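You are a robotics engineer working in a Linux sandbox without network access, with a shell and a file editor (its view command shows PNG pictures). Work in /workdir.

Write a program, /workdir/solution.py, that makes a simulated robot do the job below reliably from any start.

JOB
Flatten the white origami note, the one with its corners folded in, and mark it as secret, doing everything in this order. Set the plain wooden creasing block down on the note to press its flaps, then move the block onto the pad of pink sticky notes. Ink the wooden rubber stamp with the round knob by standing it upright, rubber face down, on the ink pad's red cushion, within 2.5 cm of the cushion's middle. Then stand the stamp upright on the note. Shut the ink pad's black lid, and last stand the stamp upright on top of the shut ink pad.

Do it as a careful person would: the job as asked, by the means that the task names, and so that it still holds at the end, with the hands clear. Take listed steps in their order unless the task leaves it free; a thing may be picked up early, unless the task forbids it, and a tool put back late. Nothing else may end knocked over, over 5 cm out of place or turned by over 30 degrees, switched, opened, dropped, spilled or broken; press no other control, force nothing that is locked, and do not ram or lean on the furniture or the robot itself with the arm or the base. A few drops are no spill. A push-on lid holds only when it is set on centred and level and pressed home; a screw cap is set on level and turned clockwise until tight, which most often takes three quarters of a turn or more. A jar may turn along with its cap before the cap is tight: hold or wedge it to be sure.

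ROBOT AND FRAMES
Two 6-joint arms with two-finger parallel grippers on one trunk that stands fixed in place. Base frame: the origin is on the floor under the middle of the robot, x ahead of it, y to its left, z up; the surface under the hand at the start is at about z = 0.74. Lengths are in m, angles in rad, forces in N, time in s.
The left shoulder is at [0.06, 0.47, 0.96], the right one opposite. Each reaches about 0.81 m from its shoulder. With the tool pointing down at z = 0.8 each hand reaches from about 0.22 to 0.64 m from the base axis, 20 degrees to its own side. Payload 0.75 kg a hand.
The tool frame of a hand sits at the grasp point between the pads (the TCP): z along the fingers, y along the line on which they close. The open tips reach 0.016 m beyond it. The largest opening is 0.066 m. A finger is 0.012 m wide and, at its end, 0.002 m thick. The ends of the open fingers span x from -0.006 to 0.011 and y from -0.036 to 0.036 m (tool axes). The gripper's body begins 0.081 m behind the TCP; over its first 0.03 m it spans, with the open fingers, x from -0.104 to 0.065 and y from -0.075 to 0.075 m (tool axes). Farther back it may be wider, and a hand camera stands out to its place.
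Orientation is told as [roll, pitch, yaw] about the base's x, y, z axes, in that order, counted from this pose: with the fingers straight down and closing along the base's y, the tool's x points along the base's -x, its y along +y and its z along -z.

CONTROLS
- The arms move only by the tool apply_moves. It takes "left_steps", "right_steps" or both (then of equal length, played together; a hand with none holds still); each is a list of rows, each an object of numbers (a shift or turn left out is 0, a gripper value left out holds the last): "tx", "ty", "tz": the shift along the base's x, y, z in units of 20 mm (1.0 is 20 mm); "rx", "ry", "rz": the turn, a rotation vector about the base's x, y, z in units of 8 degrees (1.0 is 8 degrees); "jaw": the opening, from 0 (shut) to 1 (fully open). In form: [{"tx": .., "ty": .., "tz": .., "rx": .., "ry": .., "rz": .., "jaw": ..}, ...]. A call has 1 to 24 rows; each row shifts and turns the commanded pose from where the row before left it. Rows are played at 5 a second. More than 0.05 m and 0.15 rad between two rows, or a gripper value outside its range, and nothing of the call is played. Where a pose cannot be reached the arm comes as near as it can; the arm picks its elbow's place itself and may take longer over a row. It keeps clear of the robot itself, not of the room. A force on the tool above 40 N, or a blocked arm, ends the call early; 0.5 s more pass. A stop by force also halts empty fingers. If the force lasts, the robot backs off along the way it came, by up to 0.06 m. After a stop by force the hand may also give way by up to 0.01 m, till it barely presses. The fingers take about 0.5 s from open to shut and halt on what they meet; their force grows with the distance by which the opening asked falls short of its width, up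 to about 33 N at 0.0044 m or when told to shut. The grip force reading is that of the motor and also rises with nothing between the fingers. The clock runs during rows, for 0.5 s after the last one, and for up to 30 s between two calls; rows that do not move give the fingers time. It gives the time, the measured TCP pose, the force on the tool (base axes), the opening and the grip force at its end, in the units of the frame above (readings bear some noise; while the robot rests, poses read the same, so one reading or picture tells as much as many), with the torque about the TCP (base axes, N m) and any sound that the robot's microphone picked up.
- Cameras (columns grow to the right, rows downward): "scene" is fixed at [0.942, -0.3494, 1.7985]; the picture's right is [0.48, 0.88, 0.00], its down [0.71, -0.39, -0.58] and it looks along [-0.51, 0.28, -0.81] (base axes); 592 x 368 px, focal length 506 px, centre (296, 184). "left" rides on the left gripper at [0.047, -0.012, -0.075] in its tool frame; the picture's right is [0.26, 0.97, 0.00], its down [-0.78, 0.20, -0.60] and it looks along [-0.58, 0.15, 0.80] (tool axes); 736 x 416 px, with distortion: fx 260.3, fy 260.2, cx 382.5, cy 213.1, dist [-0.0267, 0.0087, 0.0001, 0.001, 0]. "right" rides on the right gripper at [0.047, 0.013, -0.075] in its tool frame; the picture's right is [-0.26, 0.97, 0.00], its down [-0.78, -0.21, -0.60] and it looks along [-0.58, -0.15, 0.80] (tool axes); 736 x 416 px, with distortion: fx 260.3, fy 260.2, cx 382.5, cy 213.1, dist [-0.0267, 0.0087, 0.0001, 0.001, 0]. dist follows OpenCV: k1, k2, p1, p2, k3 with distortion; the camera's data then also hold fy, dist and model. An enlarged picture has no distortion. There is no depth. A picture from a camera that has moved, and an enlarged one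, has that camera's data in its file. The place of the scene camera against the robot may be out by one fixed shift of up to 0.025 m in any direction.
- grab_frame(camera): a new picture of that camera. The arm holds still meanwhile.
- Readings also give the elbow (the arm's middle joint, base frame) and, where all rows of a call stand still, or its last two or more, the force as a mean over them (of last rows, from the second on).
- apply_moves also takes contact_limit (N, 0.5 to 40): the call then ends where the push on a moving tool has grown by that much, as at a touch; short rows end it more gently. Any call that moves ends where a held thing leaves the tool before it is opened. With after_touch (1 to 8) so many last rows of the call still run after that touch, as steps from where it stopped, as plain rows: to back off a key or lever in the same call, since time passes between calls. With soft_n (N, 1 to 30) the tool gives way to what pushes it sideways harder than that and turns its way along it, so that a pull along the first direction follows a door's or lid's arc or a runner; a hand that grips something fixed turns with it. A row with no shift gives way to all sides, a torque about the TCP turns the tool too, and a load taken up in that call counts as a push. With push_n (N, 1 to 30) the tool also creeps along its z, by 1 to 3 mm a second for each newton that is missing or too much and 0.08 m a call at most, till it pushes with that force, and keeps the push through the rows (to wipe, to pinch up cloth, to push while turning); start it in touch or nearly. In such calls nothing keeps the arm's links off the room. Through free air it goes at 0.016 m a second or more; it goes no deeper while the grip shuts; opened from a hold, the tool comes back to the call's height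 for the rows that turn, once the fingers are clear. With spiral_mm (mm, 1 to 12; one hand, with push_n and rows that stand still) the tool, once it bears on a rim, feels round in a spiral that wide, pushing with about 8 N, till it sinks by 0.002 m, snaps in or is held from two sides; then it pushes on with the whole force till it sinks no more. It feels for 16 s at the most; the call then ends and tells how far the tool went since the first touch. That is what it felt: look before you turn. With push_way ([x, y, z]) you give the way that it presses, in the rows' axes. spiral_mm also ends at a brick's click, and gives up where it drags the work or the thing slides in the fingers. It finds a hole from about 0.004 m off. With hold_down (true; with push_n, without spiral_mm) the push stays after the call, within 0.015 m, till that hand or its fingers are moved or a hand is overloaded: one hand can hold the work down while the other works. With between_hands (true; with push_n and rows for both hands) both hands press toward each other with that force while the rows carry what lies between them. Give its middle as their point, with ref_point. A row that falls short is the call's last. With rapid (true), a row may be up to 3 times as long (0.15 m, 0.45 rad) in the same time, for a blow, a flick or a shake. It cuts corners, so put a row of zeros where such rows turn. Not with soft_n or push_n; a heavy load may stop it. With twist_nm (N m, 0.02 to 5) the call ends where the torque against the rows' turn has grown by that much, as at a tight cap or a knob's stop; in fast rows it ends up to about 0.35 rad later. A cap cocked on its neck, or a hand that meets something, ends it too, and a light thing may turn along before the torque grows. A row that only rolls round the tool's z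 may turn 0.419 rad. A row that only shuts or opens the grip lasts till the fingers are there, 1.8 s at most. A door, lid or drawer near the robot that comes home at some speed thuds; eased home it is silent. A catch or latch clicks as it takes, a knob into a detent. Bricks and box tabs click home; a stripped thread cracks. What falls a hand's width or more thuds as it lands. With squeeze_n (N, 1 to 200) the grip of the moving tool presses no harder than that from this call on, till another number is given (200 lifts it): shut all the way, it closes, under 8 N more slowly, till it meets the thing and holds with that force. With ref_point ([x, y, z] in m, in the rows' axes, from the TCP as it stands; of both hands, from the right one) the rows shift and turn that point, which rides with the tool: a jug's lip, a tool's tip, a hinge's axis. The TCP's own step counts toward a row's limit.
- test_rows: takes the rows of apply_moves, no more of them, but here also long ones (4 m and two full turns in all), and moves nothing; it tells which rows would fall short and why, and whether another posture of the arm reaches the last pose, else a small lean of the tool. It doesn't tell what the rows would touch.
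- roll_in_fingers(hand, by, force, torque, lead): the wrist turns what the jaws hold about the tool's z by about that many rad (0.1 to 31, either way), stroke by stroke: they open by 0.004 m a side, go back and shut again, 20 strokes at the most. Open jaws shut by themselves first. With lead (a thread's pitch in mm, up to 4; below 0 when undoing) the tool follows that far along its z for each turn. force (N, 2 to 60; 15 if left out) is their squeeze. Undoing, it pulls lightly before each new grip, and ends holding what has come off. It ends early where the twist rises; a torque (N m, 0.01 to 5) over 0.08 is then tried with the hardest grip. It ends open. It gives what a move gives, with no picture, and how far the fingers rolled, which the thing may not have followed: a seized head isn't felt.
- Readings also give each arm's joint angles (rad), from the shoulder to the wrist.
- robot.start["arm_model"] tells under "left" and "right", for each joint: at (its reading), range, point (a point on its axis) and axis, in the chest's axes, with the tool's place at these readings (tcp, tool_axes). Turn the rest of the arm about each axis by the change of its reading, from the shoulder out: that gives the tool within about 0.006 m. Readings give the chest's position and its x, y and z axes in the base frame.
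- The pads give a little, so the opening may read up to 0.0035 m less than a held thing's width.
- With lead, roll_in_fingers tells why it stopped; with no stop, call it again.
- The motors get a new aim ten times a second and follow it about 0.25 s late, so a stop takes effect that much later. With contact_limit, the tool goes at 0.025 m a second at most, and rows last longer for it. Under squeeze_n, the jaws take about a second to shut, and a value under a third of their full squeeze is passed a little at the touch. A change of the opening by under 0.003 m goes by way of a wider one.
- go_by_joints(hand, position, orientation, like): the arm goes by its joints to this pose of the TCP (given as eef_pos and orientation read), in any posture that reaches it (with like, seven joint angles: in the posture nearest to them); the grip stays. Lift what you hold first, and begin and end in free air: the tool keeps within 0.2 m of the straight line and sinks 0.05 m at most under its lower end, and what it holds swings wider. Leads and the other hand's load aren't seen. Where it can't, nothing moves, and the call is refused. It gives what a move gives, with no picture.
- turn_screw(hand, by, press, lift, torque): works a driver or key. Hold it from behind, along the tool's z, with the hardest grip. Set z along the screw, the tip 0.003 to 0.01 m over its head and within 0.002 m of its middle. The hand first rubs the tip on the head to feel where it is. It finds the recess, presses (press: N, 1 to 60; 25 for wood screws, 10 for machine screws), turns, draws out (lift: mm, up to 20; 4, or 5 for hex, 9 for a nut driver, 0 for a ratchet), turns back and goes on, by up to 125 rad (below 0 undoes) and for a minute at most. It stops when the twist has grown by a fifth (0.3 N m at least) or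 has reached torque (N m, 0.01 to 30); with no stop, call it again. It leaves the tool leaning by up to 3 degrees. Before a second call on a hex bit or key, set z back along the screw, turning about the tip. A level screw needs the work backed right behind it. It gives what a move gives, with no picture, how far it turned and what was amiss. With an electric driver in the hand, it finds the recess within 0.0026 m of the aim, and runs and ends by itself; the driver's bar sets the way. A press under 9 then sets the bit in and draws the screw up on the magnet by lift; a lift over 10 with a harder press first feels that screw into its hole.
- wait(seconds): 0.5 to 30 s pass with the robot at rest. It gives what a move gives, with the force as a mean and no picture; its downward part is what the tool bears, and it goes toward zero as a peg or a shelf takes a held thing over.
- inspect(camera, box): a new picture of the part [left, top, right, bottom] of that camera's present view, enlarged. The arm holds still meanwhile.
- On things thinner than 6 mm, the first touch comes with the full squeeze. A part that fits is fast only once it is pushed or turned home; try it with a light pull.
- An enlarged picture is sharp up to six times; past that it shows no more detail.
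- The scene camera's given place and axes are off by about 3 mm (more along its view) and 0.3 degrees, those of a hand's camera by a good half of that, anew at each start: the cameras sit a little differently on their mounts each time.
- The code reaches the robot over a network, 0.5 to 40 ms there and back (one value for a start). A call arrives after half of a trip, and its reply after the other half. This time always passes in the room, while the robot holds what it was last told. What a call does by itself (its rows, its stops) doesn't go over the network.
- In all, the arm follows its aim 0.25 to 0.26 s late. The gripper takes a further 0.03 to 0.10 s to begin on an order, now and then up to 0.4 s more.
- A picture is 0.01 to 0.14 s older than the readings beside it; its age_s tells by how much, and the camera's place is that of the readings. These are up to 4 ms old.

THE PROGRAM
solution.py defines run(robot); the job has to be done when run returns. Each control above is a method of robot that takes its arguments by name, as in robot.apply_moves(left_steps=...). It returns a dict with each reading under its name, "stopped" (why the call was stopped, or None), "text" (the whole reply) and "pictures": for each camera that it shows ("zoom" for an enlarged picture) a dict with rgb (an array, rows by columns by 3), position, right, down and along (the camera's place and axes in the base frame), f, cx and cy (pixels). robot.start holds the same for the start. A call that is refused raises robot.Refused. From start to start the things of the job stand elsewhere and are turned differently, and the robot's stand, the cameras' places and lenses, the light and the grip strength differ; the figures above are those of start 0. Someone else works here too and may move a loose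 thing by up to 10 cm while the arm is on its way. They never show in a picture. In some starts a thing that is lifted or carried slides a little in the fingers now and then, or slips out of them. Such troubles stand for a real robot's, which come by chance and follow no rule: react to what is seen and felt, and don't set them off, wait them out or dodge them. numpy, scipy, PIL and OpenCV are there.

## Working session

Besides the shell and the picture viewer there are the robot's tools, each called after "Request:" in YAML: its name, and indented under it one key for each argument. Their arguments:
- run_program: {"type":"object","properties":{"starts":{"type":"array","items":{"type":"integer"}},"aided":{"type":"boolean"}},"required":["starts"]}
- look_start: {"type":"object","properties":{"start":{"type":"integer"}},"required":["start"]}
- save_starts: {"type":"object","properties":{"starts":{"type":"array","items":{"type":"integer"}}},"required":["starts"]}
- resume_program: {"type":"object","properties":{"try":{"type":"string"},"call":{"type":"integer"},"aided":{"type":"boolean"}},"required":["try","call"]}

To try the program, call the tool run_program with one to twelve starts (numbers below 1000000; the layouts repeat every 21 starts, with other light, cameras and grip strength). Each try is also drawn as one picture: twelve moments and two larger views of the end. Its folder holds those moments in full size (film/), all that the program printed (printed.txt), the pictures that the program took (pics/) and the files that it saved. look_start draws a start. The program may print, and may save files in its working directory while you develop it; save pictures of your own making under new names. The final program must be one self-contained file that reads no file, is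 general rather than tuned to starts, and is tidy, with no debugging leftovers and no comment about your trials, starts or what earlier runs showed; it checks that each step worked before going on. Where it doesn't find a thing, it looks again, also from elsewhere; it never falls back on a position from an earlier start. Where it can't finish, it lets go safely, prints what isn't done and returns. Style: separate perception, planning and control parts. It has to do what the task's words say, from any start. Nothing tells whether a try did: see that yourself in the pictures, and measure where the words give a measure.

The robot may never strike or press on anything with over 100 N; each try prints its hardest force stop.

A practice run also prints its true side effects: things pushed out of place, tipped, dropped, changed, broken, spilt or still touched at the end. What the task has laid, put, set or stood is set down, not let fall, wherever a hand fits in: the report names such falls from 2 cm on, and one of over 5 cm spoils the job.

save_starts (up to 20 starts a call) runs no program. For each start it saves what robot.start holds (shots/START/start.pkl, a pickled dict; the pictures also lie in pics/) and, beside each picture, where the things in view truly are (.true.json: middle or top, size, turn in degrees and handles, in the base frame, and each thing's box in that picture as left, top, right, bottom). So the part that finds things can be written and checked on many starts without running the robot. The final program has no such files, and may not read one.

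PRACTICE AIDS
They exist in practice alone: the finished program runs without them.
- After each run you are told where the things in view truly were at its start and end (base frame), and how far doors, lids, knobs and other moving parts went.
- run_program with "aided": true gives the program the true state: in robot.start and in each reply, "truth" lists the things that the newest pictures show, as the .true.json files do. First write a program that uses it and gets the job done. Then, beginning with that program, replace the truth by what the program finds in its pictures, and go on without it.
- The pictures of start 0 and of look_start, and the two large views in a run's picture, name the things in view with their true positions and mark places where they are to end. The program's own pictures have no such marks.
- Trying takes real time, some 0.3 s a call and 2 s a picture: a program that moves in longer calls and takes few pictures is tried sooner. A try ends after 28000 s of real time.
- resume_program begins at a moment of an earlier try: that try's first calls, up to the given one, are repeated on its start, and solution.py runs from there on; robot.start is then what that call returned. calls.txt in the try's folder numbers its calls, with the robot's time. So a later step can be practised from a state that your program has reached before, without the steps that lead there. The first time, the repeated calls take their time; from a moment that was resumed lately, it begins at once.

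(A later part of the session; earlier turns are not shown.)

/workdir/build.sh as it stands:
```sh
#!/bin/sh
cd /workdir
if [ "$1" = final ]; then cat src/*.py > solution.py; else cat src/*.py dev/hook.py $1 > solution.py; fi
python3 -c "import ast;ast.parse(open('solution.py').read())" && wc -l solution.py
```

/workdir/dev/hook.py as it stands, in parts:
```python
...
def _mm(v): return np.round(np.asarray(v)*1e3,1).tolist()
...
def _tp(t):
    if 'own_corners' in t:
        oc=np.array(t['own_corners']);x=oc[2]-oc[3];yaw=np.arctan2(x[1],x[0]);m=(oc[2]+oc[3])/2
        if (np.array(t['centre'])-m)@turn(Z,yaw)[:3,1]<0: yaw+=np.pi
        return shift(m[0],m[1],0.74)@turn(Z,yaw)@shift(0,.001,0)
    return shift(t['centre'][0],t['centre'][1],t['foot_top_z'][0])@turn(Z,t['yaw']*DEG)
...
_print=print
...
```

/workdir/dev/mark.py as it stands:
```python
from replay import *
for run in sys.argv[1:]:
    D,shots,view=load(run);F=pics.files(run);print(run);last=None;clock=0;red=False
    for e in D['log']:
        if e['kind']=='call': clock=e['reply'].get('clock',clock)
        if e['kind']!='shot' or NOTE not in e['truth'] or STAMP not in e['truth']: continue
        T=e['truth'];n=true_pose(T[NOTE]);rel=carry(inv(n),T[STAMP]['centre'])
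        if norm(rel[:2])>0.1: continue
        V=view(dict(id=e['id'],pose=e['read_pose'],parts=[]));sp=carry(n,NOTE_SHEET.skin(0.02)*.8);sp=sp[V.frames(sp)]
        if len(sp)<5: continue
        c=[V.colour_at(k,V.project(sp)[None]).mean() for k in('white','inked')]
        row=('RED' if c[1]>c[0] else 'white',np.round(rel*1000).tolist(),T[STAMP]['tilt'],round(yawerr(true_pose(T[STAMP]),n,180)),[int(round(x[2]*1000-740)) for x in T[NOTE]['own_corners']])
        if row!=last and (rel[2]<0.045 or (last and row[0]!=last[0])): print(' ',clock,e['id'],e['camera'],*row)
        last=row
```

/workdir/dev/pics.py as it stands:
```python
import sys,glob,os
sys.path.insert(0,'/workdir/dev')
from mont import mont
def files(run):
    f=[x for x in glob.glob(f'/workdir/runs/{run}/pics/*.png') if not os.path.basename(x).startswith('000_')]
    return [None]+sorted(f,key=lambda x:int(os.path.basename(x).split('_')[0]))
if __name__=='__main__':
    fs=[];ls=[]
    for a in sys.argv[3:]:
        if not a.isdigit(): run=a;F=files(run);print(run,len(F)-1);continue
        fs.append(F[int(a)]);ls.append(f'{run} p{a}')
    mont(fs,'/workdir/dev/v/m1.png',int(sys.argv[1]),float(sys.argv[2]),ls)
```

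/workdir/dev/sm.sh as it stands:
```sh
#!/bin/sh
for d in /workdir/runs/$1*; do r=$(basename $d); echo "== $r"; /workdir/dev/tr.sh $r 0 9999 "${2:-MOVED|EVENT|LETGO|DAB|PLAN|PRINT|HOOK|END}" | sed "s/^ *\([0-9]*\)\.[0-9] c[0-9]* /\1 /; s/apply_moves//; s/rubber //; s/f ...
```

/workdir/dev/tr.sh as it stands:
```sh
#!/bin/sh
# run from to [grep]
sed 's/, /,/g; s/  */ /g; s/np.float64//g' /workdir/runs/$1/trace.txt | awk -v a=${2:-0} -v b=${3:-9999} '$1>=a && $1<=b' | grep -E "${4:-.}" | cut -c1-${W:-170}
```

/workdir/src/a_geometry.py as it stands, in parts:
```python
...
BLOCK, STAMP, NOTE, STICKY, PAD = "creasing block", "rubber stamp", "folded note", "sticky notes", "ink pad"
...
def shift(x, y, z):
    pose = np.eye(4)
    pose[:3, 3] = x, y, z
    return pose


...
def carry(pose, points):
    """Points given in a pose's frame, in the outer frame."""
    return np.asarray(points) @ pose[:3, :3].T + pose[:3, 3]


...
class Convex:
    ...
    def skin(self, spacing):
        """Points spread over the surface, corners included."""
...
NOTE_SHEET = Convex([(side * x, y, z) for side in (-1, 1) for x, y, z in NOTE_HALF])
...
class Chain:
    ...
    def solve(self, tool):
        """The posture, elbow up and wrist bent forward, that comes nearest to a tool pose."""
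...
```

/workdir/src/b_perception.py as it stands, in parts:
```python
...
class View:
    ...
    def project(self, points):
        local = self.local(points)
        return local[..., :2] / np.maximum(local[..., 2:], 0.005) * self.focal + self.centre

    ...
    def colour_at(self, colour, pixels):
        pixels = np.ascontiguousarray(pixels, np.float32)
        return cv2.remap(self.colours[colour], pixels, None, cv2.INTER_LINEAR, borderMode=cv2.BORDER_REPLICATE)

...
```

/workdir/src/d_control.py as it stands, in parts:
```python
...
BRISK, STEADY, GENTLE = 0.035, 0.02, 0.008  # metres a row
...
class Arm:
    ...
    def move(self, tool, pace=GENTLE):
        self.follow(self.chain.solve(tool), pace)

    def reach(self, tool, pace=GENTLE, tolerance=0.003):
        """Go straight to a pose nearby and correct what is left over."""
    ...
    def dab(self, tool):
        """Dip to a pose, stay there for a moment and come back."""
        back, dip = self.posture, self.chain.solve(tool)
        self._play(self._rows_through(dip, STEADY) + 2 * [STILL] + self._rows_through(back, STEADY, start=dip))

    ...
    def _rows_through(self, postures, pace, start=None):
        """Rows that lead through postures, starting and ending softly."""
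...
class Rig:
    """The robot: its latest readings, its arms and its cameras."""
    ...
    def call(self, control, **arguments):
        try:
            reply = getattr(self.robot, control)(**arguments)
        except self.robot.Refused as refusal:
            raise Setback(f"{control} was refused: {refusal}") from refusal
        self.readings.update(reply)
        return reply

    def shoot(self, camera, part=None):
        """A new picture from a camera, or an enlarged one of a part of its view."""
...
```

Request:
run_program:
  starts: [51,52,54,55,56,57]
  aided: true

```text
start 51: the program ran to its end; ended at 268 s after 256 calls; force stops 0; side effects: none; picture: runs/018_start51/film.png
truly, at the start (base frame, m): creasing block middle [0.475, -0.304, 0.752], turned -73.0 degrees; folded note middle [0.283, -0.1, 0.744], its own corners [[0.296, -0.068, 0.761], [0.279, -0.134, 0.76], [0.257, -0.237, 0.752], [0.327, 0.033, 0.751]], 58% lying open; sticky notes middle [0.319, 0.19, 0.745], turned 111.0 degrees; rubber stamp middle [0.501, -0.032, 0.777], turned -135.0 degrees; ink pad middle [0.474, 0.086, 0.746], turned -40.0 degrees; ink pad lid middle [0.506, 0.125, 0.784], turned to 100.1 degrees (shut 0.0, open 178.0); pencil middle [0.366, -0.381, 0.827], turned -134.0 degrees; colored pencil middle [0.361, -0.387, 0.826], turned -135.0 degrees; colored pencil middle [0.355, -0.393, 0.827], turned -136.0 degrees; pencil pot middle [0.348, -0.374, 0.788], turned -135.0 degrees; eraser middle [0.319, -0.407, 0.749], turned -79.0 degrees; tape spool middle [0.298, -0.455, 0.784], turned -65.0 degrees; tape roll middle [0.296, -0.451, 0.783], turned -65.0 degrees; tape dispenser middle [0.297, -0.455, 0.768], turned -65.0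 degrees; pen cap middle [0.251, -0.45, 0.745], turned 157.0 degrees; black pen middle [0.228, -0.505, 0.745], turned 157.0 degrees
truly, at the end (base frame, m): creasing block middle [0.325, 0.184, 0.762], turned -115.0 degrees; folded note middle [0.288, -0.099, 0.744], its own corners [[0.3, -0.066, 0.761], [0.284, -0.133, 0.76], [0.262, -0.236, 0.751], [0.33, 0.035, 0.751]], 59% lying open; sticky notes middle [0.324, 0.188, 0.745], turned 110.0 degrees; rubber stamp middle [0.471, 0.081, 0.794], turned -9.0 degrees; ink pad middle [0.479, 0.083, 0.746], turned -39.0 degrees; ink pad lid middle [0.479, 0.083, 0.755], turned to -0.0 degrees (shut 0.0, open 178.0); colored pencil middle [0.355, -0.393, 0.827], turned -136.0 degrees; colored pencil middle [0.361, -0.387, 0.826], turned -135.0 degrees; pencil middle [0.366, -0.381, 0.827], turned -134.0 degrees; tape spool middle [0.298, -0.455, 0.784], turned -65.0 degrees; tape roll middle [0.296, -0.451, 0.783], turned -65.0 degrees; pencil pot middle [0.348, -0.374, 0.788], turned -135.0 degrees; tape dispenser middle [0.297, -0.455, 0.768], turned -65.0 degrees; eraser middle [0.319, -0.407, 0.749], turned -79.0 degrees; black pen middle [0.228, -0.505, 0.745], turned 157.0 degrees; used-up tape core middle [0.237, -0.619, 0.749], turned -135.0 degrees
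truly, parts that move: ink pad lid turns from 0 (shut) to 178 (open) degrees: 100.1 at the start, -0 to 100.3 on the way, -0 at the end; crayon case lid turns from 0 (shut) to 115 (open) degrees: -0 at the start, -0 to -0 on the way, -0 at the end; hole punch lever turns from 0 (shut) to 27 (open) degrees: -0 at the start, -0 to -0 on the way, -0 at the end
Trying again, as the rubber stamp has moved.

start 52: the program ran to its end; ended at 338 s after 286 calls; force stops 0; side effects: none; picture: runs/018_start52/film.png
truly, at the start (base frame, m): creasing block middle [0.371, -0.31, 0.752], turned 120.0 degrees; folded note middle [0.248, -0.135, 0.744], its own corners [[0.261, -0.103, 0.761], [0.244, -0.169, 0.76], [0.221, -0.272, 0.752], [0.291, -0.002, 0.751]], 58% lying open; sticky notes middle [0.381, 0.08, 0.745], turned 55.0 degrees; rubber stamp middle [0.537, -0.18, 0.777], turned -135.0 degrees; ink pad middle [0.492, -0.051, 0.746], turned -7.0 degrees; ink pad lid middle [0.499, -0.001, 0.784], turned to 100.1 degrees (shut 0.0, open 178.0); pencil middle [0.331, -0.417, 0.827], turned -134.0 degrees; colored pencil middle [0.325, -0.423, 0.826], turned -135.0 degrees; colored pencil middle [0.32, -0.428, 0.827], turned -136.0 degrees; pencil pot middle [0.312, -0.41, 0.788], turned -135.0 degrees; tape dispenser middle [0.262, -0.49, 0.768], turned -65.0 degrees
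truly, at the end (base frame, m): creasing block middle [0.383, -0.318, 0.752], turned 110.0 degrees; folded note middle [0.248, -0.135, 0.744], its own corners [[0.261, -0.103, 0.761], [0.244, -0.169, 0.76], [0.221, -0.272, 0.752], [0.291, -0.002, 0.751]], 58% lying open; sticky notes middle [0.381, 0.08, 0.745], turned 55.0 degrees; rubber stamp middle [0.537, -0.18, 0.777], turned -135.0 degrees; ink pad middle [0.492, -0.051, 0.746], turned -7.0 degrees; ink pad lid middle [0.499, -0.001, 0.784], turned to 100.1 degrees (shut 0.0, open 178.0); colored pencil middle [0.32, -0.428, 0.827], turned -136.0 degrees; colored pencil middle [0.325, -0.423, 0.826], turned -135.0 degrees; pencil middle [0.331, -0.417, 0.827], turned -134.0 degrees; tape dispenser middle [0.262, -0.49, 0.768], turned -65.0 degrees; pencil pot middle [0.312, -0.41, 0.788], turned -135.0 degrees; used-up tape core middle [0.202, -0.654, 0.749], turned -135.0 degrees; letter sheet middle [0.598, 0.286, 0.74], its own corners [[0.566, 0.46, 0.74], [0.421, 0.3, 0.74], [0.629, 0.113, 0.74], [0.774, 0.273, 0.74]], 100% lying open
truly, parts that move: ink pad lid turns from 0 (shut) to 178 (open) degrees: 100.1 at the start, 100.1 to 100.1 on the way, 100.1 at the end; hole punch lever turns from 0 (shut) to 27 (open) degrees: -0 at the start, -0 to -0 on the way, -0 at the end; crayon case lid turns from 0 (shut) to 115 (open) degrees: -0 at the start, -0 to -0 on the way, -0 at the end
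Trying again, as the folded note is out of sight.
Trying again, as the folded note is out of sight.
Trying again, as the folded note is out of sight.
Trying again, as the folded note is out of sight.
Trying again, as the folded note is out of sight.
Trying again, as the folded note is out of sight.
Trying again, as the folded note is out of sight.
Trying again, as the folded note is out of sight.
Stopped, as too many attempts went wrong. Not done: set the block on the note; move the block on to the sticky notes; ink the stamp; stand the stamp on the note; shut the ink pad; stand the stamp on the shut ink pad; check that all has stayed in place.

start 54: the program ran to its end; ended at 384 s after 330 calls; force stops 0; side effects: none; picture: runs/018_start54/film.png
truly, at the start (base frame, m): creasing block middle [0.419, -0.304, 0.752], turned -172.0 degrees; folded note middle [0.283, -0.17, 0.744], its own corners [[0.296, -0.138, 0.761], [0.279, -0.204, 0.76], [0.257, -0.308, 0.752], [0.327, -0.037, 0.751]], 58% lying open; sticky notes middle [0.45, 0.125, 0.745], turned -89.0 degrees; rubber stamp middle [0.506, -0.262, 0.777], turned -135.0 degrees; ink pad middle [0.499, -0.009, 0.746], turned 21.0 degrees; ink pad lid middle [0.48, 0.038, 0.784], turned to 100.1 degrees (shut 0.0, open 178.0); pencil middle [0.367, -0.452, 0.827], turned -134.0 degrees; colored pencil middle [0.361, -0.458, 0.826], turned -135.0 degrees; colored pencil middle [0.355, -0.463, 0.827], turned -136.0 degrees; pencil pot middle [0.348, -0.445, 0.788], turned -135.0 degrees; eraser middle [0.319, -0.478, 0.749], turned -79.0 degrees; tape spool middle [0.298, -0.526, 0.784], turned -65.0 degrees; tape roll middle [0.296, -0.522, 0.783], turned -65.0 degrees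; tape dispenser middle [0.297, -0.525, 0.768], turned -65.0 degrees; letter sheet middle [0.633, 0.251, 0.74], its own corners [[0.601, 0.425, 0.74], [0.457, 0.264, 0.74], [0.664, 0.077, 0.74], [0.809, 0.238, 0.74]], 100% lying open; black pen middle [0.228, -0.575, 0.745], turned 157.0 degrees
truly, at the end (base frame, m): creasing block middle [0.453, 0.12, 0.762], turned -103.0 degrees; folded note middle [0.282, -0.172, 0.744], its own corners [[0.296, -0.14, 0.761], [0.277, -0.206, 0.76], [0.253, -0.309, 0.752], [0.328, -0.04, 0.751]], 58% lying open; sticky notes middle [0.45, 0.124, 0.745], turned -89.0 degrees; rubber stamp middle [0.496, -0.008, 0.794], turned 51.0 degrees; ink pad middle [0.495, -0.009, 0.746], turned 21.0 degrees; ink pad lid middle [0.496, -0.009, 0.755], turned to -0.0 degrees (shut 0.0, open 178.0); pencil middle [0.367, -0.452, 0.827], turned -134.0 degrees; colored pencil middle [0.355, -0.463, 0.827], turned -136.0 degrees; colored pencil middle [0.361, -0.458, 0.826], turned -135.0 degrees; pencil pot middle [0.348, -0.445, 0.788], turned -135.0 degrees; tape spool middle [0.298, -0.526, 0.784], turned -65.0 degrees; tape roll middle [0.296, -0.522, 0.783], turned -65.0 degrees; eraser middle [0.319, -0.478, 0.749], turned -79.0 degrees; tape dispenser middle [0.297, -0.525, 0.768], turned -65.0 degrees; black pen middle [0.228, -0.575, 0.745], turned 157.0 degrees; used-up tape core middle [0.237, -0.689, 0.749], turned -135.0 degrees
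truly, parts that move: ink pad lid turns from 0 (shut) to 178 (open) degrees: 100.1 at the start, -0 to 100.1 on the way, -0 at the end; crayon case lid turns from 0 (shut) to 115 (open) degrees: -0 at the start, -0 to -0 on the way, -0 at the end; hole punch lever turns from 0 (shut) to 27 (open) degrees: -0 at the start, -0 to -0 on the way, -0 at the end
Trying again, as the folded note is out of reach with this grip.
Trying again, as the folded note is out of reach with this grip.
Trying again, as the folded note is out of reach with this grip.
Trying again, as the creasing block has moved.

start 55: the program ran to its end; ended at 321 s after 265 calls; force stops 0; side effects: none; picture: runs/018_start55/film.png
truly, at the start (base frame, m): creasing block middle [0.423, -0.361, 0.752], turned -112.0 degrees; folded note middle [0.248, -0.135, 0.744], its own corners [[0.261, -0.103, 0.761], [0.244, -0.169, 0.76], [0.221, -0.272, 0.752], [0.291, -0.002, 0.751]], 58% lying open; sticky notes middle [0.266, 0.136, 0.745], turned 31.0 degrees; rubber stamp middle [0.484, -0.224, 0.777], turned -135.0 degrees; ink pad middle [0.515, 0.011, 0.746], turned -46.0 degrees; ink pad lid middle [0.551, 0.046, 0.784], turned to 100.1 degrees (shut 0.0, open 178.0); pencil middle [0.331, -0.417, 0.827], turned -134.0 degrees; colored pencil middle [0.325, -0.423, 0.826], turned -135.0 degrees; colored pencil middle [0.32, -0.428, 0.827], turned -136.0 degrees; pencil pot middle [0.312, -0.41, 0.788], turned -135.0 degrees; eraser middle [0.283, -0.443, 0.749], turned -79.0 degrees; tape spool middle [0.263, -0.491, 0.784], turned -65.0 degrees; tape roll middle [0.261, -0.487, 0.783], turned -65.0 degrees; tape dispenser middle [0.262, -0.49, 0.768], turned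 -65.0 degrees; letter sheet middle [0.598, 0.286, 0.74], its own corners [[0.566, 0.46, 0.74], [0.421, 0.3, 0.74], [0.629, 0.113, 0.74], [0.774, 0.273, 0.74]], 100% lying open; black pen middle [0.192, -0.54, 0.745], turned 157.0 degrees
truly, at the end (base frame, m): creasing block middle [0.262, 0.138, 0.762], turned 121.0 degrees; folded note middle [0.256, -0.137, 0.744], its own corners [[0.269, -0.106, 0.761], [0.251, -0.172, 0.76], [0.226, -0.274, 0.751], [0.302, -0.005, 0.751]], 59% lying open; sticky notes middle [0.266, 0.136, 0.745], turned 31.0 degrees; rubber stamp middle [0.516, 0.009, 0.794], turned 13.0 degrees; ink pad middle [0.514, 0.012, 0.746], turned -46.0 degrees; ink pad lid middle [0.514, 0.011, 0.755], turned to -0.0 degrees (shut 0.0, open 178.0); pencil middle [0.331, -0.417, 0.827], turned -134.0 degrees; colored pencil middle [0.32, -0.428, 0.827], turned -136.0 degrees; colored pencil middle [0.325, -0.423, 0.826], turned -135.0 degrees; pencil pot middle [0.312, -0.41, 0.788], turned -135.0 degrees; tape spool middle [0.263, -0.491, 0.784], turned -65.0 degrees; tape roll middle [0.261, -0.487, 0.783], turned -65.0 degrees; eraser middle [0.283, -0.443, 0.749], turned -79.0 degrees; tape dispenser middle [0.262, -0.49, 0.768], turned -65.0 degrees; black pen middle [0.192, -0.54, 0.745], turned 157.0 degrees; used-up tape core middle [0.202, -0.654, 0.749], turned -135.0 degrees
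truly, parts that move: ink pad lid turns from 0 (shut) to 178 (open) degrees: 100.1 at the start, -0 to 100.3 on the way, -0 at the end; crayon case lid turns from 0 (shut) to 115 (open) degrees: -0 at the start, -0 to -0 on the way, -0 at the end; hole punch lever turns from 0 (shut) to 27 (open) degrees: -0 at the start, -0 to -0 on the way, -0 at the end; embosser lever turns from 0 (shut) to 18 (open) degrees: -0 at the start, -0 to -0 on the way, -0 at the end
Trying again, as the sticky notes is out of sight.
Trying again, as the sticky notes is out of sight.

start 56: the program ran to its end; ended at 265 s after 257 calls; force stops 0; side effects: none; picture: runs/018_start56/film.png
truly, at the start (base frame, m): creasing block middle [0.468, -0.312, 0.752], turned -140.0 degrees; folded note middle [0.283, -0.1, 0.744], its own corners [[0.296, -0.067, 0.761], [0.279, -0.134, 0.76], [0.257, -0.237, 0.752], [0.327, 0.033, 0.751]], 58% lying open; sticky notes middle [0.355, 0.147, 0.745], turned -11.0 degrees; rubber stamp middle [0.506, -0.108, 0.777], turned -135.0 degrees; ink pad middle [0.5, 0.104, 0.746], turned -93.0 degrees; ink pad lid middle [0.55, 0.101, 0.784], turned to 100.1 degrees (shut 0.0, open 178.0); pencil middle [0.367, -0.381, 0.827], turned -134.0 degrees; colored pencil middle [0.361, -0.387, 0.826], turned -135.0 degrees; colored pencil middle [0.355, -0.393, 0.827], turned -136.0 degrees; pencil pot middle [0.348, -0.374, 0.788], turned -135.0 degrees; letter sheet middle [0.633, 0.322, 0.74], its own corners [[0.601, 0.496, 0.74], [0.457, 0.335, 0.74], [0.664, 0.148, 0.74], [0.809, 0.309, 0.74]], 100% lying open; eraser middle [0.319, -0.407, 0.749], turned -79.0 degrees; tape spool middle [0.298, -0.455, 0.784], turned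 -65.0 degrees; tape roll middle [0.296, -0.451, 0.783], turned -65.0 degrees; tape dispenser middle [0.297, -0.455, 0.768], turned -65.0 degrees; pen cap middle [0.251, -0.45, 0.745], turned 157.0 degrees
truly, at the end (base frame, m): creasing block middle [0.357, 0.146, 0.762], turned -100.0 degrees; folded note middle [0.254, -0.081, 0.744], its own corners [[0.259, -0.047, 0.761], [0.257, -0.116, 0.76], [0.258, -0.221, 0.751], [0.267, 0.058, 0.751]], 59% lying open; sticky notes middle [0.355, 0.147, 0.745], turned -11.0 degrees; rubber stamp middle [0.5, 0.114, 0.794], turned 177.0 degrees; ink pad middle [0.501, 0.103, 0.746], turned -93.0 degrees; ink pad lid middle [0.501, 0.104, 0.755], turned to -0.0 degrees (shut 0.0, open 178.0); colored pencil middle [0.355, -0.393, 0.827], turned -136.0 degrees; colored pencil middle [0.361, -0.387, 0.826], turned -135.0 degrees; pencil middle [0.367, -0.381, 0.827], turned -134.0 degrees; pencil pot middle [0.348, -0.374, 0.788], turned -135.0 degrees; tape spool middle [0.298, -0.455, 0.784], turned -65.0 degrees; tape roll middle [0.296, -0.451, 0.783], turned -65.0 degrees; tape dispenser middle [0.297, -0.455, 0.768], turned -65.0 degrees; eraser middle [0.319, -0.407, 0.749], turned -79.0 degrees; pen cap middle [0.251, -0.45, 0.745], turned 157.0 degrees; black pen middle [0.228, -0.504, 0.745], turned 157.0 degrees
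truly, parts that move: ink pad lid turns from 0 (shut) to 178 (open) degrees: 100.1 at the start, -0 to 100.2 on the way, -0 at the end; crayon case lid turns from 0 (shut) to 115 (open) degrees: -0 at the start, -0 to -0 on the way, -0 at the end; hole punch lever turns from 0 (shut) to 27 (open) degrees: -0 at the start, -0 to -0 on the way, -0 at the end
Trying again, as the creasing block has moved.
Not done: the stamp stands on the note, but no ink shows on the paper.

start 57: the program ran to its end; ended at 255 s after 241 calls; force stops 0; side effects: none; picture: runs/018_start57/film.png
truly, at the start (base frame, m): creasing block middle [0.409, -0.209, 0.752], turned 17.0 degrees; folded note middle [0.319, -0.064, 0.744], its own corners [[0.331, -0.032, 0.761], [0.314, -0.098, 0.76], [0.292, -0.202, 0.752], [0.362, 0.069, 0.751]], 58% lying open; sticky notes middle [0.332, 0.202, 0.745], turned -141.0 degrees; rubber stamp middle [0.511, -0.184, 0.777], turned -135.0 degrees; ink pad middle [0.54, 0.067, 0.746], turned 27.0 degrees; ink pad lid middle [0.517, 0.111, 0.784], turned to 100.1 degrees (shut 0.0, open 178.0); pencil middle [0.402, -0.346, 0.827], turned -134.0 degrees; colored pencil middle [0.396, -0.352, 0.826], turned -135.0 degrees; colored pencil middle [0.39, -0.357, 0.827], turned -136.0 degrees; pencil pot middle [0.383, -0.339, 0.788], turned -135.0 degrees; eraser middle [0.354, -0.372, 0.749], turned -79.0 degrees; tape spool middle [0.333, -0.42, 0.784], turned -65.0 degrees; tape roll middle [0.332, -0.416, 0.783], turned -65.0 degrees; tape dispenser middle [0.333, -0.419, 0.768], turned -65.0 degrees; pen cap middle [0.286, -0.415, 0.745], turned 157.0 degrees
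truly, at the end (base frame, m): creasing block middle [0.333, 0.2, 0.762], turned 54.0 degrees; folded note middle [0.326, -0.064, 0.744], its own corners [[0.335, -0.031, 0.761], [0.325, -0.098, 0.76], [0.314, -0.203, 0.751], [0.355, 0.073, 0.751]], 59% lying open; sticky notes middle [0.332, 0.202, 0.745], turned -141.0 degrees; rubber stamp middle [0.542, 0.069, 0.794], turned 174.0 degrees; ink pad middle [0.543, 0.066, 0.746], turned 28.0 degrees; ink pad lid middle [0.544, 0.066, 0.755], turned to -0.0 degrees (shut 0.0, open 178.0); colored pencil middle [0.39, -0.357, 0.827], turned -136.0 degrees; colored pencil middle [0.396, -0.352, 0.826], turned -135.0 degrees; pencil middle [0.402, -0.346, 0.827], turned -134.0 degrees; tape spool middle [0.333, -0.42, 0.784], turned -65.0 degrees; tape roll middle [0.332, -0.416, 0.783], turned -65.0 degrees; pencil pot middle [0.383, -0.339, 0.788], turned -135.0 degrees; tape dispenser middle [0.333, -0.419, 0.768], turned -65.0 degrees; eraser middle [0.354, -0.372, 0.749], turned -79.0 degrees; pen cap middle [0.286, -0.415, 0.745], turned 157.0 degrees; black pen middle [0.263, -0.469, 0.745], turned 157.0 degrees
truly, parts that move: ink pad lid turns from 0 (shut) to 178 (open) degrees: 100.1 at the start, -0 to 100.2 on the way, -0 at the end; crayon case lid turns from 0 (shut) to 115 (open) degrees: -0 at the start, -0 to -0 on the way, -0 at the end; hole punch lever turns from 0 (shut) to 27 (open) degrees: -0 at the start, -0 to -0 on the way, -0 at the end
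```

```bash
cd /workdir; dev/sm.sh 018 'MOVED|EVENT|LETGO|STOPOVER|PRINT|HOOK|END'
```

```text
== 018_start51
69 p29 LETGO  [(4,5)]|114 p43 MOVED sticky [5,-3,0] |191 p82 LETGO  [(3.4,1)]|214 p91 thud|223 p104 ! the stamp has moved.|243 p120 MOVED note [4.5,1.5] |267 p133 END cpu 46|
== 018_start52
71 p32 ! the note is out of sight.|106 p48 ! the note is out of sight.|139 p62 ! the note is out of sight.|174 p78 ! the note is out of sight.|210 p92 ! the note is out of sight.|245 p106 ! the note is out of sight.|280 p120 ! the note is out of sight.|315 p134 ! the note is out of sight.|315 p134 Stopped,as too many attempts went wrong. Not done: set the block on the note; mov|338 p134 END cpu 67|
== 018_start54
65 p28 ! the note is out of reach with this grip.|94 p40 ! the note is out of reach with this grip.|125 p52 ! the note is out of reach with this grip.|164 p65 LETGO  [(4.2,4)]|189 p76 ! the block has moved.|280 p110 MOVED pad [-4,0,0] |301 p118 LETGO  [(3.6,1)]|332 p127 thud|383 p149 END cpu 52|
== 018_start55
68 p27 LETGO  [(-0.5,3)]|102 p39 ! the sticky is out of sight.|105 p39 LETGO  [(-8,8)]|130 p50 ! the sticky is out of sight.|135 p50 LETGO  [(-0.2,4)]|251 p84 LETGO  [(2.2,2)]|280 p93 thud|297 p102 MOVED note [11.5,-3] |321 p119 END cpu 41|
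== 018_start56
50 p20 MOVED block [-49,34,0] |50 p21 MOVED block [-9,6,0] grab_frame|50 p23 ! the block has moved.|52 p23 MOVED block [-20,14,0] |72 p39 LETGO  [(5.5,4)]|183 p76 MOVED note [-3.5,2.5] |190 p88 MOVED note [-9,6.9] |194 p92 MOVED note [-17,10.4] |194 p96 LETGO  [(2.1,1)]|202 p99 Not done: the stamp stands on the note,but no ink shows on the paper.|220 p105 thud|264 p129 END cpu 40|
== 018_start57
63 p25 LETGO  [(2,8)]|189 p82 MOVED note [6.5,0.4] |189 p86 LETGO  [(2.7,0)]|254 p118 END cpu 34|
```

```bash
cd /workdir; dev/tr.sh 018_start52 38 72 'PLAN| note' | cut -c12-110 | head -10; dev/tr.sh 018_start55 72 103 'PLAN|notes' | cut -c12-110| head -9; dev/tr.sh 018_start54 38 190 'PLAN|find_in|GRIP|POT' | cut -c12-150 | head -14; dev/tr.sh 018_start56 170 195 'DAB' | cut -c12-80 | tr '\n' ' '; cd dev; python3 mark.py 018_start56 | cut -c1-50 | tail -4; python3 replay.py 4 0.6 018_start52 26 28 018_start55 35 37 >/dev/null
```

```text
18 PLAN creasing block -> folded note right cost 1.1 tilt 20 side 0 x0 
25 track (25,'right') note 0.58 (s0.87 f0.87 v0.25) err [0.6,-0.3,-1.8] yaw -0 lean 0/None UNSURE
27 track (27,'sceneZ') note 0.48 (s0.96 f0.88 v0.21) err [-4.2,-3.9,0.0] yaw 0 lean 0/None UNSURE
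28 search_at (28,'sceneZ') note 0.89 (s0.86 f0.60 v0.43) err [7.6,-5.0,-0.0] yaw -166 lean 0/None 
29 search_at (29,'sceneZ') note 0.89 (s0.86 f0.59 v0.42) err [7.6,-5.6,0.0] yaw -166 lean 0/None 
30 search_at (30,'sceneZ') note 0.89 (s0.86 f0.60 v0.43) err [7.6,-5.1,-0.0] yaw -166 lean 0/None 
31 search_at (31,'rightZ') note 0.67 (s0.84 f0.83 v0.27) err [0.9,0.5,-2.2] yaw -0 lean 0/None UNSU
32 search_at (32,'rightZ') note 0.67 (s0.85 f0.82 v0.27) err [0.7,0.3,-2.0] yaw -0 lean 0/None UNSU
32 PRINT Trying again,as the folded note is out of sight.
31 PLAN creasing block -> sticky notes left cost 1.4 tilt 40 side 0 x-0 
p37 track (37,'left') notes 0.00 (s0.86 f0.37 v0.08) err [2.7,5.4,-0.0] yaw 0 lean 0/0 UNSURE
p39 track (39,'sceneZ') notes 0.00 (s0.00 f0.00 v0.00) err [5.8,1.3,0.0] yaw -0 lean 0/0 UNSURE
p39 PRINT Trying again,as the sticky notes is out of sight.
16 POT [2.0,5.0] [56,21,-7,-13,0,40,63,65]
22 PLAN creasing block -> folded note right cost 0.0 tilt 0 side 0 x-0 
27 GRIP 33.0
28 find_in_hand (28,'right') block 0.96 (s0.90 f0.87 v0.62) err [7.1,-3.6,0.6] yaw 178 lean 18/1 d [2.0,0.7,-3.8] [17.6,0.8,0.1] 
34 PLAN creasing block -> folded note right cost 0.0 tilt 0 side -0 x0 
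39 GRIP 33.0
40 find_in_hand (40,'right') block 0.94 (s0.88 f0.87 v0.62) err [6.5,-3.7,0.5] yaw 177 lean 15/1 d [0.4,0.6,-3.8] [15.8,2.2,0.7] 
p46 PLAN creasing block -> folded note right cost 0.0 tilt 0 side -0 x0 
 p51 GRIP 33.0
 p52 find_in_hand (52,'right') block 0.95 (s0.90 f0.85 v0.61) err [6.5,-4.3,0.7] yaw -178 lean 17/1 d [-0.9,1.3,-5.1] [17.6,0.8,-0.2] 
 p58 PLAN creasing block -> folded note right cost 0.0 tilt 0 side -0 x0 
 p61 GRIP 29.5
 p62 find_in_hand (62,'right') block 0.99 (s0.93 f0.85 v0.64) err [7.1,-3.4,1.3] yaw -179 lean 10/8 d [1.4,1.0,4.8] [10.8,-0.6,-0.6] 
 p63 find_in_hand (63,'right') block 1.01 (s0.95 f0.94 v0.63) err [7.8,2.7,-1.1] yaw -179 lean 3/3 d [-1.9,-1.4,0.5] [-2.0,-2.4,-0.6] 
 p76 DAB true underside [(-0.9,1)]  p80 DAB true underside [(-2.7,1)]  p84 DAB true underside [(-4.3,1)]  p88 DAB true underside [(-6.9,1)]  p92 DAB true underside [(-8.0,1)] 018_start56
  202.9 97 left white [-5.0, 1.0, 37.0] 0 90 [21, 
```

```bash
cd /workdir; dev/tr.sh 018_start56 0 999 'DAB|borne' | head -4; cat > dev/x_dab2.py <<'E'
def run(robot):
    rig=Rig(robot);arm=min(rig.arms.values(),key=lambda a:a.opening)
    def look():
        rig.shoot(arm.side);v=rig.shoot('scene').view;n=_tp(_T[NOTE]);sp=carry(n,NOTE_SHEET.skin(0.02)*.8)
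        c=[v.colour_at(k,v.project(sp)[None]).mean() for k in('white','inked')];return n,c[1]>c[0]
    arm.move(shift(0,0,.03)@arm.tool);n,red=look()
    arm.reach(shift(*(carry(n,[0,.04,.03])-_tp(_T[STAMP])[:3,3]))@arm.tool)
    for d in (-3,-1.5,0,1.5,3,4.5,6):
        look();arm.reach(shift(0,0,.752-_T[STAMP]['foot_top_z'][0])@arm.tool,tolerance=.002);look()
        arm.dab(shift(0,0,.74-_T[STAMP]['foot_top_z'][0]-d/1000)@arm.tool)
        m,red=look();_print(d,'moved',_mm((inv(n)@m)[:2,3]),'RED' if red else '');n=m
        if red: break
E
./build.sh dev/x_dab2.py
```

```text
 114.7 c93 p49 borne at [2.1,-1.7,-0.0]
 149.0 c124 p60 borne at [1.4,2.0,-0.6]
 181.9 c156 p76 DAB true underside [(-0.9,1)]
 185.0 c162 p80 DAB true underside [(-2.7,1)]
1887 solution.py
```

Request:
resume_program:
  try: "018_start56"
  call: 156
  aided: true

```text
start 56: the program ran to its end; ended at 203 s after 58 calls; force stops 0; side effects: stamp is still touched; picture: runs/019_start56/film.png
truly, at the start (base frame, m): creasing block middle [0.468, -0.312, 0.752], turned -140.0 degrees; folded note middle [0.283, -0.1, 0.744], its own corners [[0.296, -0.067, 0.761], [0.279, -0.134, 0.76], [0.257, -0.237, 0.752], [0.327, 0.033, 0.751]], 58% lying open; sticky notes middle [0.355, 0.147, 0.745], turned -11.0 degrees; rubber stamp middle [0.506, -0.108, 0.777], turned -135.0 degrees; ink pad middle [0.5, 0.104, 0.746], turned -93.0 degrees; ink pad lid middle [0.55, 0.101, 0.784], turned to 100.1 degrees (shut 0.0, open 178.0); pencil middle [0.367, -0.381, 0.827], turned -134.0 degrees; colored pencil middle [0.361, -0.387, 0.826], turned -135.0 degrees; colored pencil middle [0.355, -0.393, 0.827], turned -136.0 degrees; pencil pot middle [0.348, -0.374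, 0.788], turned -135.0 degrees; letter sheet middle [0.633, 0.322, 0.74], its own corners [[0.601, 0.496, 0.74], [0.457, 0.335, 0.74], [0.664, 0.148, 0.74], [0.809, 0.309, 0.74]], 100% lying open; eraser middle [0.319, -0.407, 0.749], turned -79.0 degrees; tape spool middle [0.298, -0.455, 0.784], turned -65.0 degrees; tape roll middle [0.296, -0.451, 0.783], turned -65.0 degrees; tape dispenser middle [0.297, -0.455, 0.768], turned -65.0 degrees; pen cap middle [0.251, -0.45, 0.745], turned 157.0 degrees
truly, at the end (base frame, m): creasing block middle [0.357, 0.146, 0.762], turned -100.0 degrees; folded note middle [0.283, -0.098, 0.744], its own corners [[0.296, -0.066, 0.761], [0.279, -0.133, 0.76], [0.257, -0.236, 0.751], [0.326, 0.035, 0.751]], 58% lying open; sticky notes middle [0.355, 0.147, 0.745], turned -11.0 degrees; rubber stamp middle [0.25, -0.089, 0.79], turned 166.0 degrees; ink pad middle [0.5, 0.105, 0.746], turned -93.0 degrees; ink pad lid middle [0.55, 0.102, 0.784], turned to 100.2 degrees (shut 0.0, open 178.0); colored pencil middle [0.355, -0.393, 0.827], turned -136.0 degrees; colored pencil middle [0.361, -0.387, 0.826], turned -135.0 degrees; pencil middle [0.367, -0.381, 0.827], turned -134.0 degrees; pencil pot middle [0.348, -0.374, 0.788], turned -135.0 degrees; tape spool middle [0.298, -0.455, 0.784], turned -65.0 degrees; tape roll middle [0.296, -0.451, 0.783], turned -65.0 degrees; tape dispenser middle [0.297, -0.455, 0.768], turned -65.0 degrees; eraser middle [0.319, -0.407, 0.749], turned -79.0 degrees; pen cap middle [0.251, -0.45, 0.745], turned 157.0 degrees; black pen middle [0.228, -0.504, 0.745], turned 157.0 degrees
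truly, parts that move: ink pad lid turns from 0 (shut) to 178 (open) degrees: 100.1 at the start, 100.1 to 100.2 on the way, 100.2 at the end; hole punch lever turns from 0 (shut) to 27 (open) degrees: -0 at the start, -0 to -0 on the way, -0 at the end; crayon case lid turns from 0 (shut) to 115 (open) degrees: -0 at the start, -0 to -0 on the way, -0 at the end
-3 moved [0.0, 0.0] 
-1.5 moved [0.0, 0.0] 
0 moved [0.0, 0.0] 
1.5 moved [0.0, 0.0] 
3 moved [0.4, 0.6] 
4.5 moved [-0.4, -0.6] 
6 moved [0.8, 0.7]
```

```bash
cd /workdir; dev/tr.sh 018_start56 142 150 | cut -c12-130; sed -i 's/for d in (-3,-1.5,0,1.5,3,4.5,6)/for d in (7.5,9,11,13,16,20)/' dev/x_dab2.py; ./build.sh dev/x_dab2.py
```

```text
 p60 mv r by [-0.9,1.8,-14.7] miss [0.2,0.8,1.0] 0.2 z 79.5 F [-0.4,0.5,4.4] op 23.2
 p60 mv r by [0.0,0.0,-6.0] miss [-0.3,0.5,-0.1] 0.4 z 73.4 F [-9.5,-15.3,6.6] op 23.2
 p60 mv r by [0.0,-0.0,-3.0] miss [0.5,0.7,2.9] 0.4 z 73.3 F [-1.5,-0.2,4.2] op 23.2
 p60 mv r by [0.0,-0.0,-3.0] miss [-0.5,-0.6,-1.8] 0.3 z 68.5 F [-7.9,-13.1,7.3] op 23.2
 p60 mv r by [0.0,0.0,-3.0] miss [1.6,-0.5,2.7] 0.3 z 68.2 F [-5.2,-9.0,7.9] op 23.2
 p60 mv r by [-0.0,-0.0,-3.0] miss [0.7,0.9,4.2] 0.4 z 69.4 F [-3.4,-4.5,7.7] op 23.2
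 p60 borne at [1.4,2.0,-0.6]
1887 solution.py
```

Request:
resume_program:
  try: "018_start56"
  call: 156
  aided: true

```text
start 56: the program ran to its end; ended at 189 s after 13 calls; force stops 0; side effects: stamp is still touched; picture: runs/020_start56/film.png
truly, at the start (base frame, m): creasing block middle [0.468, -0.312, 0.752], turned -140.0 degrees; folded note middle [0.283, -0.1, 0.744], its own corners [[0.296, -0.067, 0.761], [0.279, -0.134, 0.76], [0.257, -0.237, 0.752], [0.327, 0.033, 0.751]], 58% lying open; sticky notes middle [0.355, 0.147, 0.745], turned -11.0 degrees; rubber stamp middle [0.506, -0.108, 0.777], turned -135.0 degrees; ink pad middle [0.5, 0.104, 0.746], turned -93.0 degrees; ink pad lid middle [0.55, 0.101, 0.784], turned to 100.1 degrees (shut 0.0, open 178.0); pencil middle [0.367, -0.381, 0.827], turned -134.0 degrees; colored pencil middle [0.361, -0.387, 0.826], turned -135.0 degrees; colored pencil middle [0.355, -0.393, 0.827], turned -136.0 degrees; pencil pot middle [0.348, -0.374, 0.788], turned -135.0 degrees; letter sheet middle [0.633, 0.322, 0.74], its own corners [[0.601, 0.496, 0.74], [0.457, 0.335, 0.74], [0.664, 0.148, 0.74], [0.809, 0.309, 0.74]], 100% lying open; eraser middle [0.319, -0.407, 0.749], turned -79.0 degrees; tape spool middle [0.298, -0.455, 0.784], turned -65.0 degrees; tape roll middle [0.296, -0.451, 0.783], turned -65.0 degrees; tape dispenser middle [0.297, -0.455, 0.768], turned -65.0 degrees; pen cap middle [0.251, -0.45, 0.745], turned 157.0 degrees
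truly, at the end (base frame, m): creasing block middle [0.357, 0.146, 0.762], turned -100.0 degrees; folded note middle [0.303, -0.1, 0.744], its own corners [[0.319, -0.07, 0.761], [0.295, -0.134, 0.76], [0.26, -0.233, 0.751], [0.362, 0.027, 0.751]], 58% lying open; sticky notes middle [0.355, 0.147, 0.745], turned -11.0 degrees; rubber stamp middle [0.249, -0.09, 0.784], turned 165.0 degrees; ink pad middle [0.5, 0.105, 0.746], turned -93.0 degrees; ink pad lid middle [0.55, 0.102, 0.784], turned to 100.2 degrees (shut 0.0, open 178.0); colored pencil middle [0.355, -0.393, 0.827], turned -136.0 degrees; colored pencil middle [0.361, -0.387, 0.826], turned -135.0 degrees; pencil middle [0.367, -0.381, 0.827], turned -134.0 degrees; pencil pot middle [0.348, -0.374, 0.788], turned -135.0 degrees; tape spool middle [0.298, -0.455, 0.784], turned -65.0 degrees; tape roll middle [0.296, -0.451, 0.783], turned -65.0 degrees; tape dispenser middle [0.297, -0.455, 0.768], turned -65.0 degrees; eraser middle [0.319, -0.407, 0.749], turned -79.0 degrees; pen cap middle [0.251, -0.45, 0.745], turned 157.0 degrees; black pen middle [0.228, -0.504, 0.745], turned 157.0 degrees
truly, parts that move: ink pad lid turns from 0 (shut) to 178 (open) degrees: 100.1 at the start, 100.1 to 100.2 on the way, 100.2 at the end
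7.5 moved [3.3, -18.8] RED
```

```bash
cd /workdir; cat > dev/x_dab2.py <<'E'
def run(robot):
    rig=Rig(robot);arm=min(rig.arms.values(),key=lambda a:a.opening)
    def look():
        rig.shoot(arm.side);v=rig.shoot('scene').view;n=_tp(_T[NOTE]);sp=carry(n,NOTE_SHEET.skin(0.02)*.8)
        c=[v.colour_at(k,v.project(sp)[None]).mean() for k in('white','inked')];return n,c[1]>c[0]
    arm.move(shift(0,0,.03)@arm.tool);n,red=look()
    one=lambda rows:[{k:sum(r[k] for r in rows) for k in rows[0]}]
    out=[]
    for style,d in [('q',d) for d in (2,4,6,8,10,12,14,17,20)]+[('n',d) for d in (4,6,8,10,12)]:
        arm.reach(shift(*(carry(n,[0,.04,.022])-_tp(_T[STAMP])[:3,3]))@arm.tool)
        look();arm.move(shift(0,0,.752-_T[STAMP]['foot_top_z'][0])@arm.tool);n,_=look()
        dip=arm.chain.solve(shift(0,0,.74-_T[STAMP]['foot_top_z'][0]-d/1000)@arm.tool);back=arm.chain.solve(shift(0,0,.01)@arm.tool)
        a,b=arm._rows_through(dip,STEADY),arm._rows_through(back,STEADY,start=dip)
        r=rig.call('apply_moves',**{arm.side+'_steps':one(a)+one(b) if style=='q' else a+b},**({'rapid':True} if style=='q' else {}))
        m,red=look();out.append(f"{style}{d} {np.round((inv(n)@m)[:2,3]*1e3).astype(int)}{'R' if red else ''}{r['stopped'] or ''}")
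    _print(*out)
E
./build.sh dev/x_dab2.py
```

```text
1891 solution.py
```

Request:
resume_program:
  try: "018_start56"
  call: 156
  aided: true

```text
start 56: the program ran to its end; ended at 225 s after 121 calls; force stops 0; side effects: stamp is still touched; picture: runs/021_start56/film.png
truly, at the start (base frame, m): creasing block middle [0.468, -0.312, 0.752], turned -140.0 degrees; folded note middle [0.283, -0.1, 0.744], its own corners [[0.296, -0.067, 0.761], [0.279, -0.134, 0.76], [0.257, -0.237, 0.752], [0.327, 0.033, 0.751]], 58% lying open; sticky notes middle [0.355, 0.147, 0.745], turned -11.0 degrees; rubber stamp middle [0.506, -0.108, 0.777], turned -135.0 degrees; ink pad middle [0.5, 0.104, 0.746], turned -93.0 degrees; ink pad lid middle [0.55, 0.101, 0.784], turned to 100.1 degrees (shut 0.0, open 178.0); pencil middle [0.367, -0.381, 0.827], turned -134.0 degrees; colored pencil middle [0.361, -0.387, 0.826], turned -135.0 degrees; colored pencil middle [0.355, -0.393, 0.827], turned -136.0 degrees; pencil pot middle [0.348, -0.374, 0.788], turned -135.0 degrees; letter sheet middle [0.633, 0.322, 0.74], its own corners [[0.601, 0.496, 0.74], [0.457, 0.335, 0.74], [0.664, 0.148, 0.74], [0.809, 0.309, 0.74]], 100% lying open; eraser middle [0.319, -0.407, 0.749], turned -79.0 degrees; tape spool middle [0.298, -0.455, 0.784], turned -65.0 degrees; tape roll middle [0.296, -0.451, 0.783], turned -65.0 degrees; tape dispenser middle [0.297, -0.455, 0.768], turned -65.0 degrees; pen cap middle [0.251, -0.45, 0.745], turned 157.0 degrees
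truly, at the end (base frame, m): creasing block middle [0.357, 0.146, 0.762], turned -100.0 degrees; folded note middle [0.258, -0.072, 0.743], its own corners [[0.263, -0.038, 0.761], [0.262, -0.106, 0.76], [0.263, -0.212, 0.749], [0.269, 0.067, 0.749]], 59% lying open; sticky notes middle [0.355, 0.147, 0.745], turned -11.0 degrees; rubber stamp middle [0.231, -0.082, 0.798], turned 165.0 degrees; ink pad middle [0.5, 0.105, 0.746], turned -93.0 degrees; ink pad lid middle [0.55, 0.102, 0.784], turned to 100.2 degrees (shut 0.0, open 178.0); colored pencil middle [0.355, -0.393, 0.827], turned -136.0 degrees; colored pencil middle [0.361, -0.387, 0.826], turned -135.0 degrees; pencil middle [0.367, -0.381, 0.827], turned -134.0 degrees; pencil pot middle [0.348, -0.374, 0.788], turned -135.0 degrees; tape spool middle [0.298, -0.455, 0.784], turned -65.0 degrees; tape roll middle [0.296, -0.451, 0.783], turned -65.0 degrees; tape dispenser middle [0.297, -0.455, 0.768], turned -65.0 degrees; eraser middle [0.319, -0.407, 0.749], turned -79.0 degrees; pen cap middle [0.251, -0.45, 0.745], turned 157.0 degrees; black pen middle [0.228, -0.504, 0.745], turned 157.0 degrees
truly, parts that move: ink pad lid turns from 0 (shut) to 178 (open) degrees: 100.1 at the start, 100.1 to 100.2 on the way, 100.2 at the end
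q2 [0 0] q4 [0 0] q6 [0 0] q8 [0 0] q10 [0 0] q12 [0 1] q14 [0 3] q17 [2 4] q20 [3 7]R n4 [0 0]R n6 [-1  0]R n8 [ 2 10]R n10 [ 7 -2]R n12 [10 10]R
```

Request:
resume_program:
  try: "014_start11"
  call: 144
  aided: true

```text
start 11: the program crashed; ended at 248 s after 91 calls; force stops 0; side effects: stamp is still touched; picture: runs/022_start11/film.png
truly, at the start (base frame, m): creasing block middle [0.342, -0.338, 0.752], turned -61.0 degrees; folded note middle [0.248, -0.135, 0.744], its own corners [[0.261, -0.103, 0.761], [0.244, -0.169, 0.76], [0.221, -0.272, 0.752], [0.291, -0.002, 0.751]], 58% lying open; sticky notes middle [0.31, 0.154, 0.745], turned -66.0 degrees; rubber stamp middle [0.549, -0.24, 0.777], turned -135.0 degrees; ink pad middle [0.499, 0.047, 0.746], turned 164.0 degrees; ink pad lid middle [0.485, -0.001, 0.784], turned to 100.1 degrees (shut 0.0, open 178.0); pencil middle [0.331, -0.417, 0.827], turned -134.0 degrees; colored pencil middle [0.326, -0.422, 0.826], turned -135.0 degrees; colored pencil middle [0.32, -0.428, 0.827], turned -136.0 degrees; pencil pot middle [0.313, -0.409, 0.788], turned -135.0 degrees; eraser middle [0.283, -0.443, 0.749], turned -79.0 degrees; tape spool middle [0.263, -0.491, 0.784], turned -65.0 degrees; tape roll middle [0.261, -0.487, 0.783], turned -65.0 degrees; tape dispenser middle [0.262, -0.49, 0.768], turned -65.0 degrees; letter sheet middle [0.597, 0.286, 0.74], its own corners [[0.566, 0.46, 0.74], [0.421, 0.3, 0.74], [0.629, 0.113, 0.74], [0.773, 0.273, 0.74]], 100% lying open; pen cap middle [0.215, -0.486, 0.745], turned 157.0 degrees
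truly, at the end (base frame, m): creasing block middle [0.308, 0.144, 0.762], turned -113.0 degrees; folded note middle [0.242, -0.144, 0.746], its own corners [[0.255, -0.112, 0.761], [0.236, -0.178, 0.761], [0.218, -0.281, 0.772], [0.29, -0.013, 0.761]], 58% lying open; sticky notes middle [0.317, 0.149, 0.745], turned -66.0 degrees; rubber stamp middle [0.247, -0.13, 0.777], turned -8.0 degrees; ink pad middle [0.498, 0.048, 0.746], turned 164.0 degrees; ink pad lid middle [0.484, -0.001, 0.784], turned to 100.2 degrees (shut 0.0, open 178.0); pencil middle [0.331, -0.417, 0.827], turned -134.0 degrees; colored pencil middle [0.32, -0.428, 0.827], turned -136.0 degrees; colored pencil middle [0.326, -0.422, 0.826], turned -135.0 degrees; pencil pot middle [0.313, -0.409, 0.788], turned -135.0 degrees; tape spool middle [0.263, -0.491, 0.784], turned -65.0 degrees; tape roll middle [0.261, -0.487, 0.783], turned -65.0 degrees; eraser middle [0.283, -0.443, 0.749], turned -79.0 degrees; tape dispenser middle [0.262, -0.49, 0.768], turned -65.0 degrees; black pen middle [0.192, -0.54, 0.745], turned 157.0 degrees; used-up tape core middle [0.202, -0.654, 0.749], turned -135.0 degrees
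truly, parts that move: ink pad lid turns from 0 (shut) to 178 (open) degrees: 100.1 at the start, 100.1 to 100.2 on the way, 100.2 at the end
Traceback (most recent call last):
  File "solution.py", line 1885, in run
    arm.reach(shift(*(carry(n,[0,.04,.022])-_tp(_T[STAMP])[:3,3]))@arm.tool)
    ~~~~~~~~~^^^^^^^^^^^^^^^^^^^^^^^^^^^^^^^^^^^^^^^^^^^^^^^^^^^^^^^^^^^^^^^
  File "solution.py", line 1382, in reach
    raise Setback(f"the {self.side} hand falls short of where it should go")
<run_path>.Setback: the left hand falls short of where it should go
```

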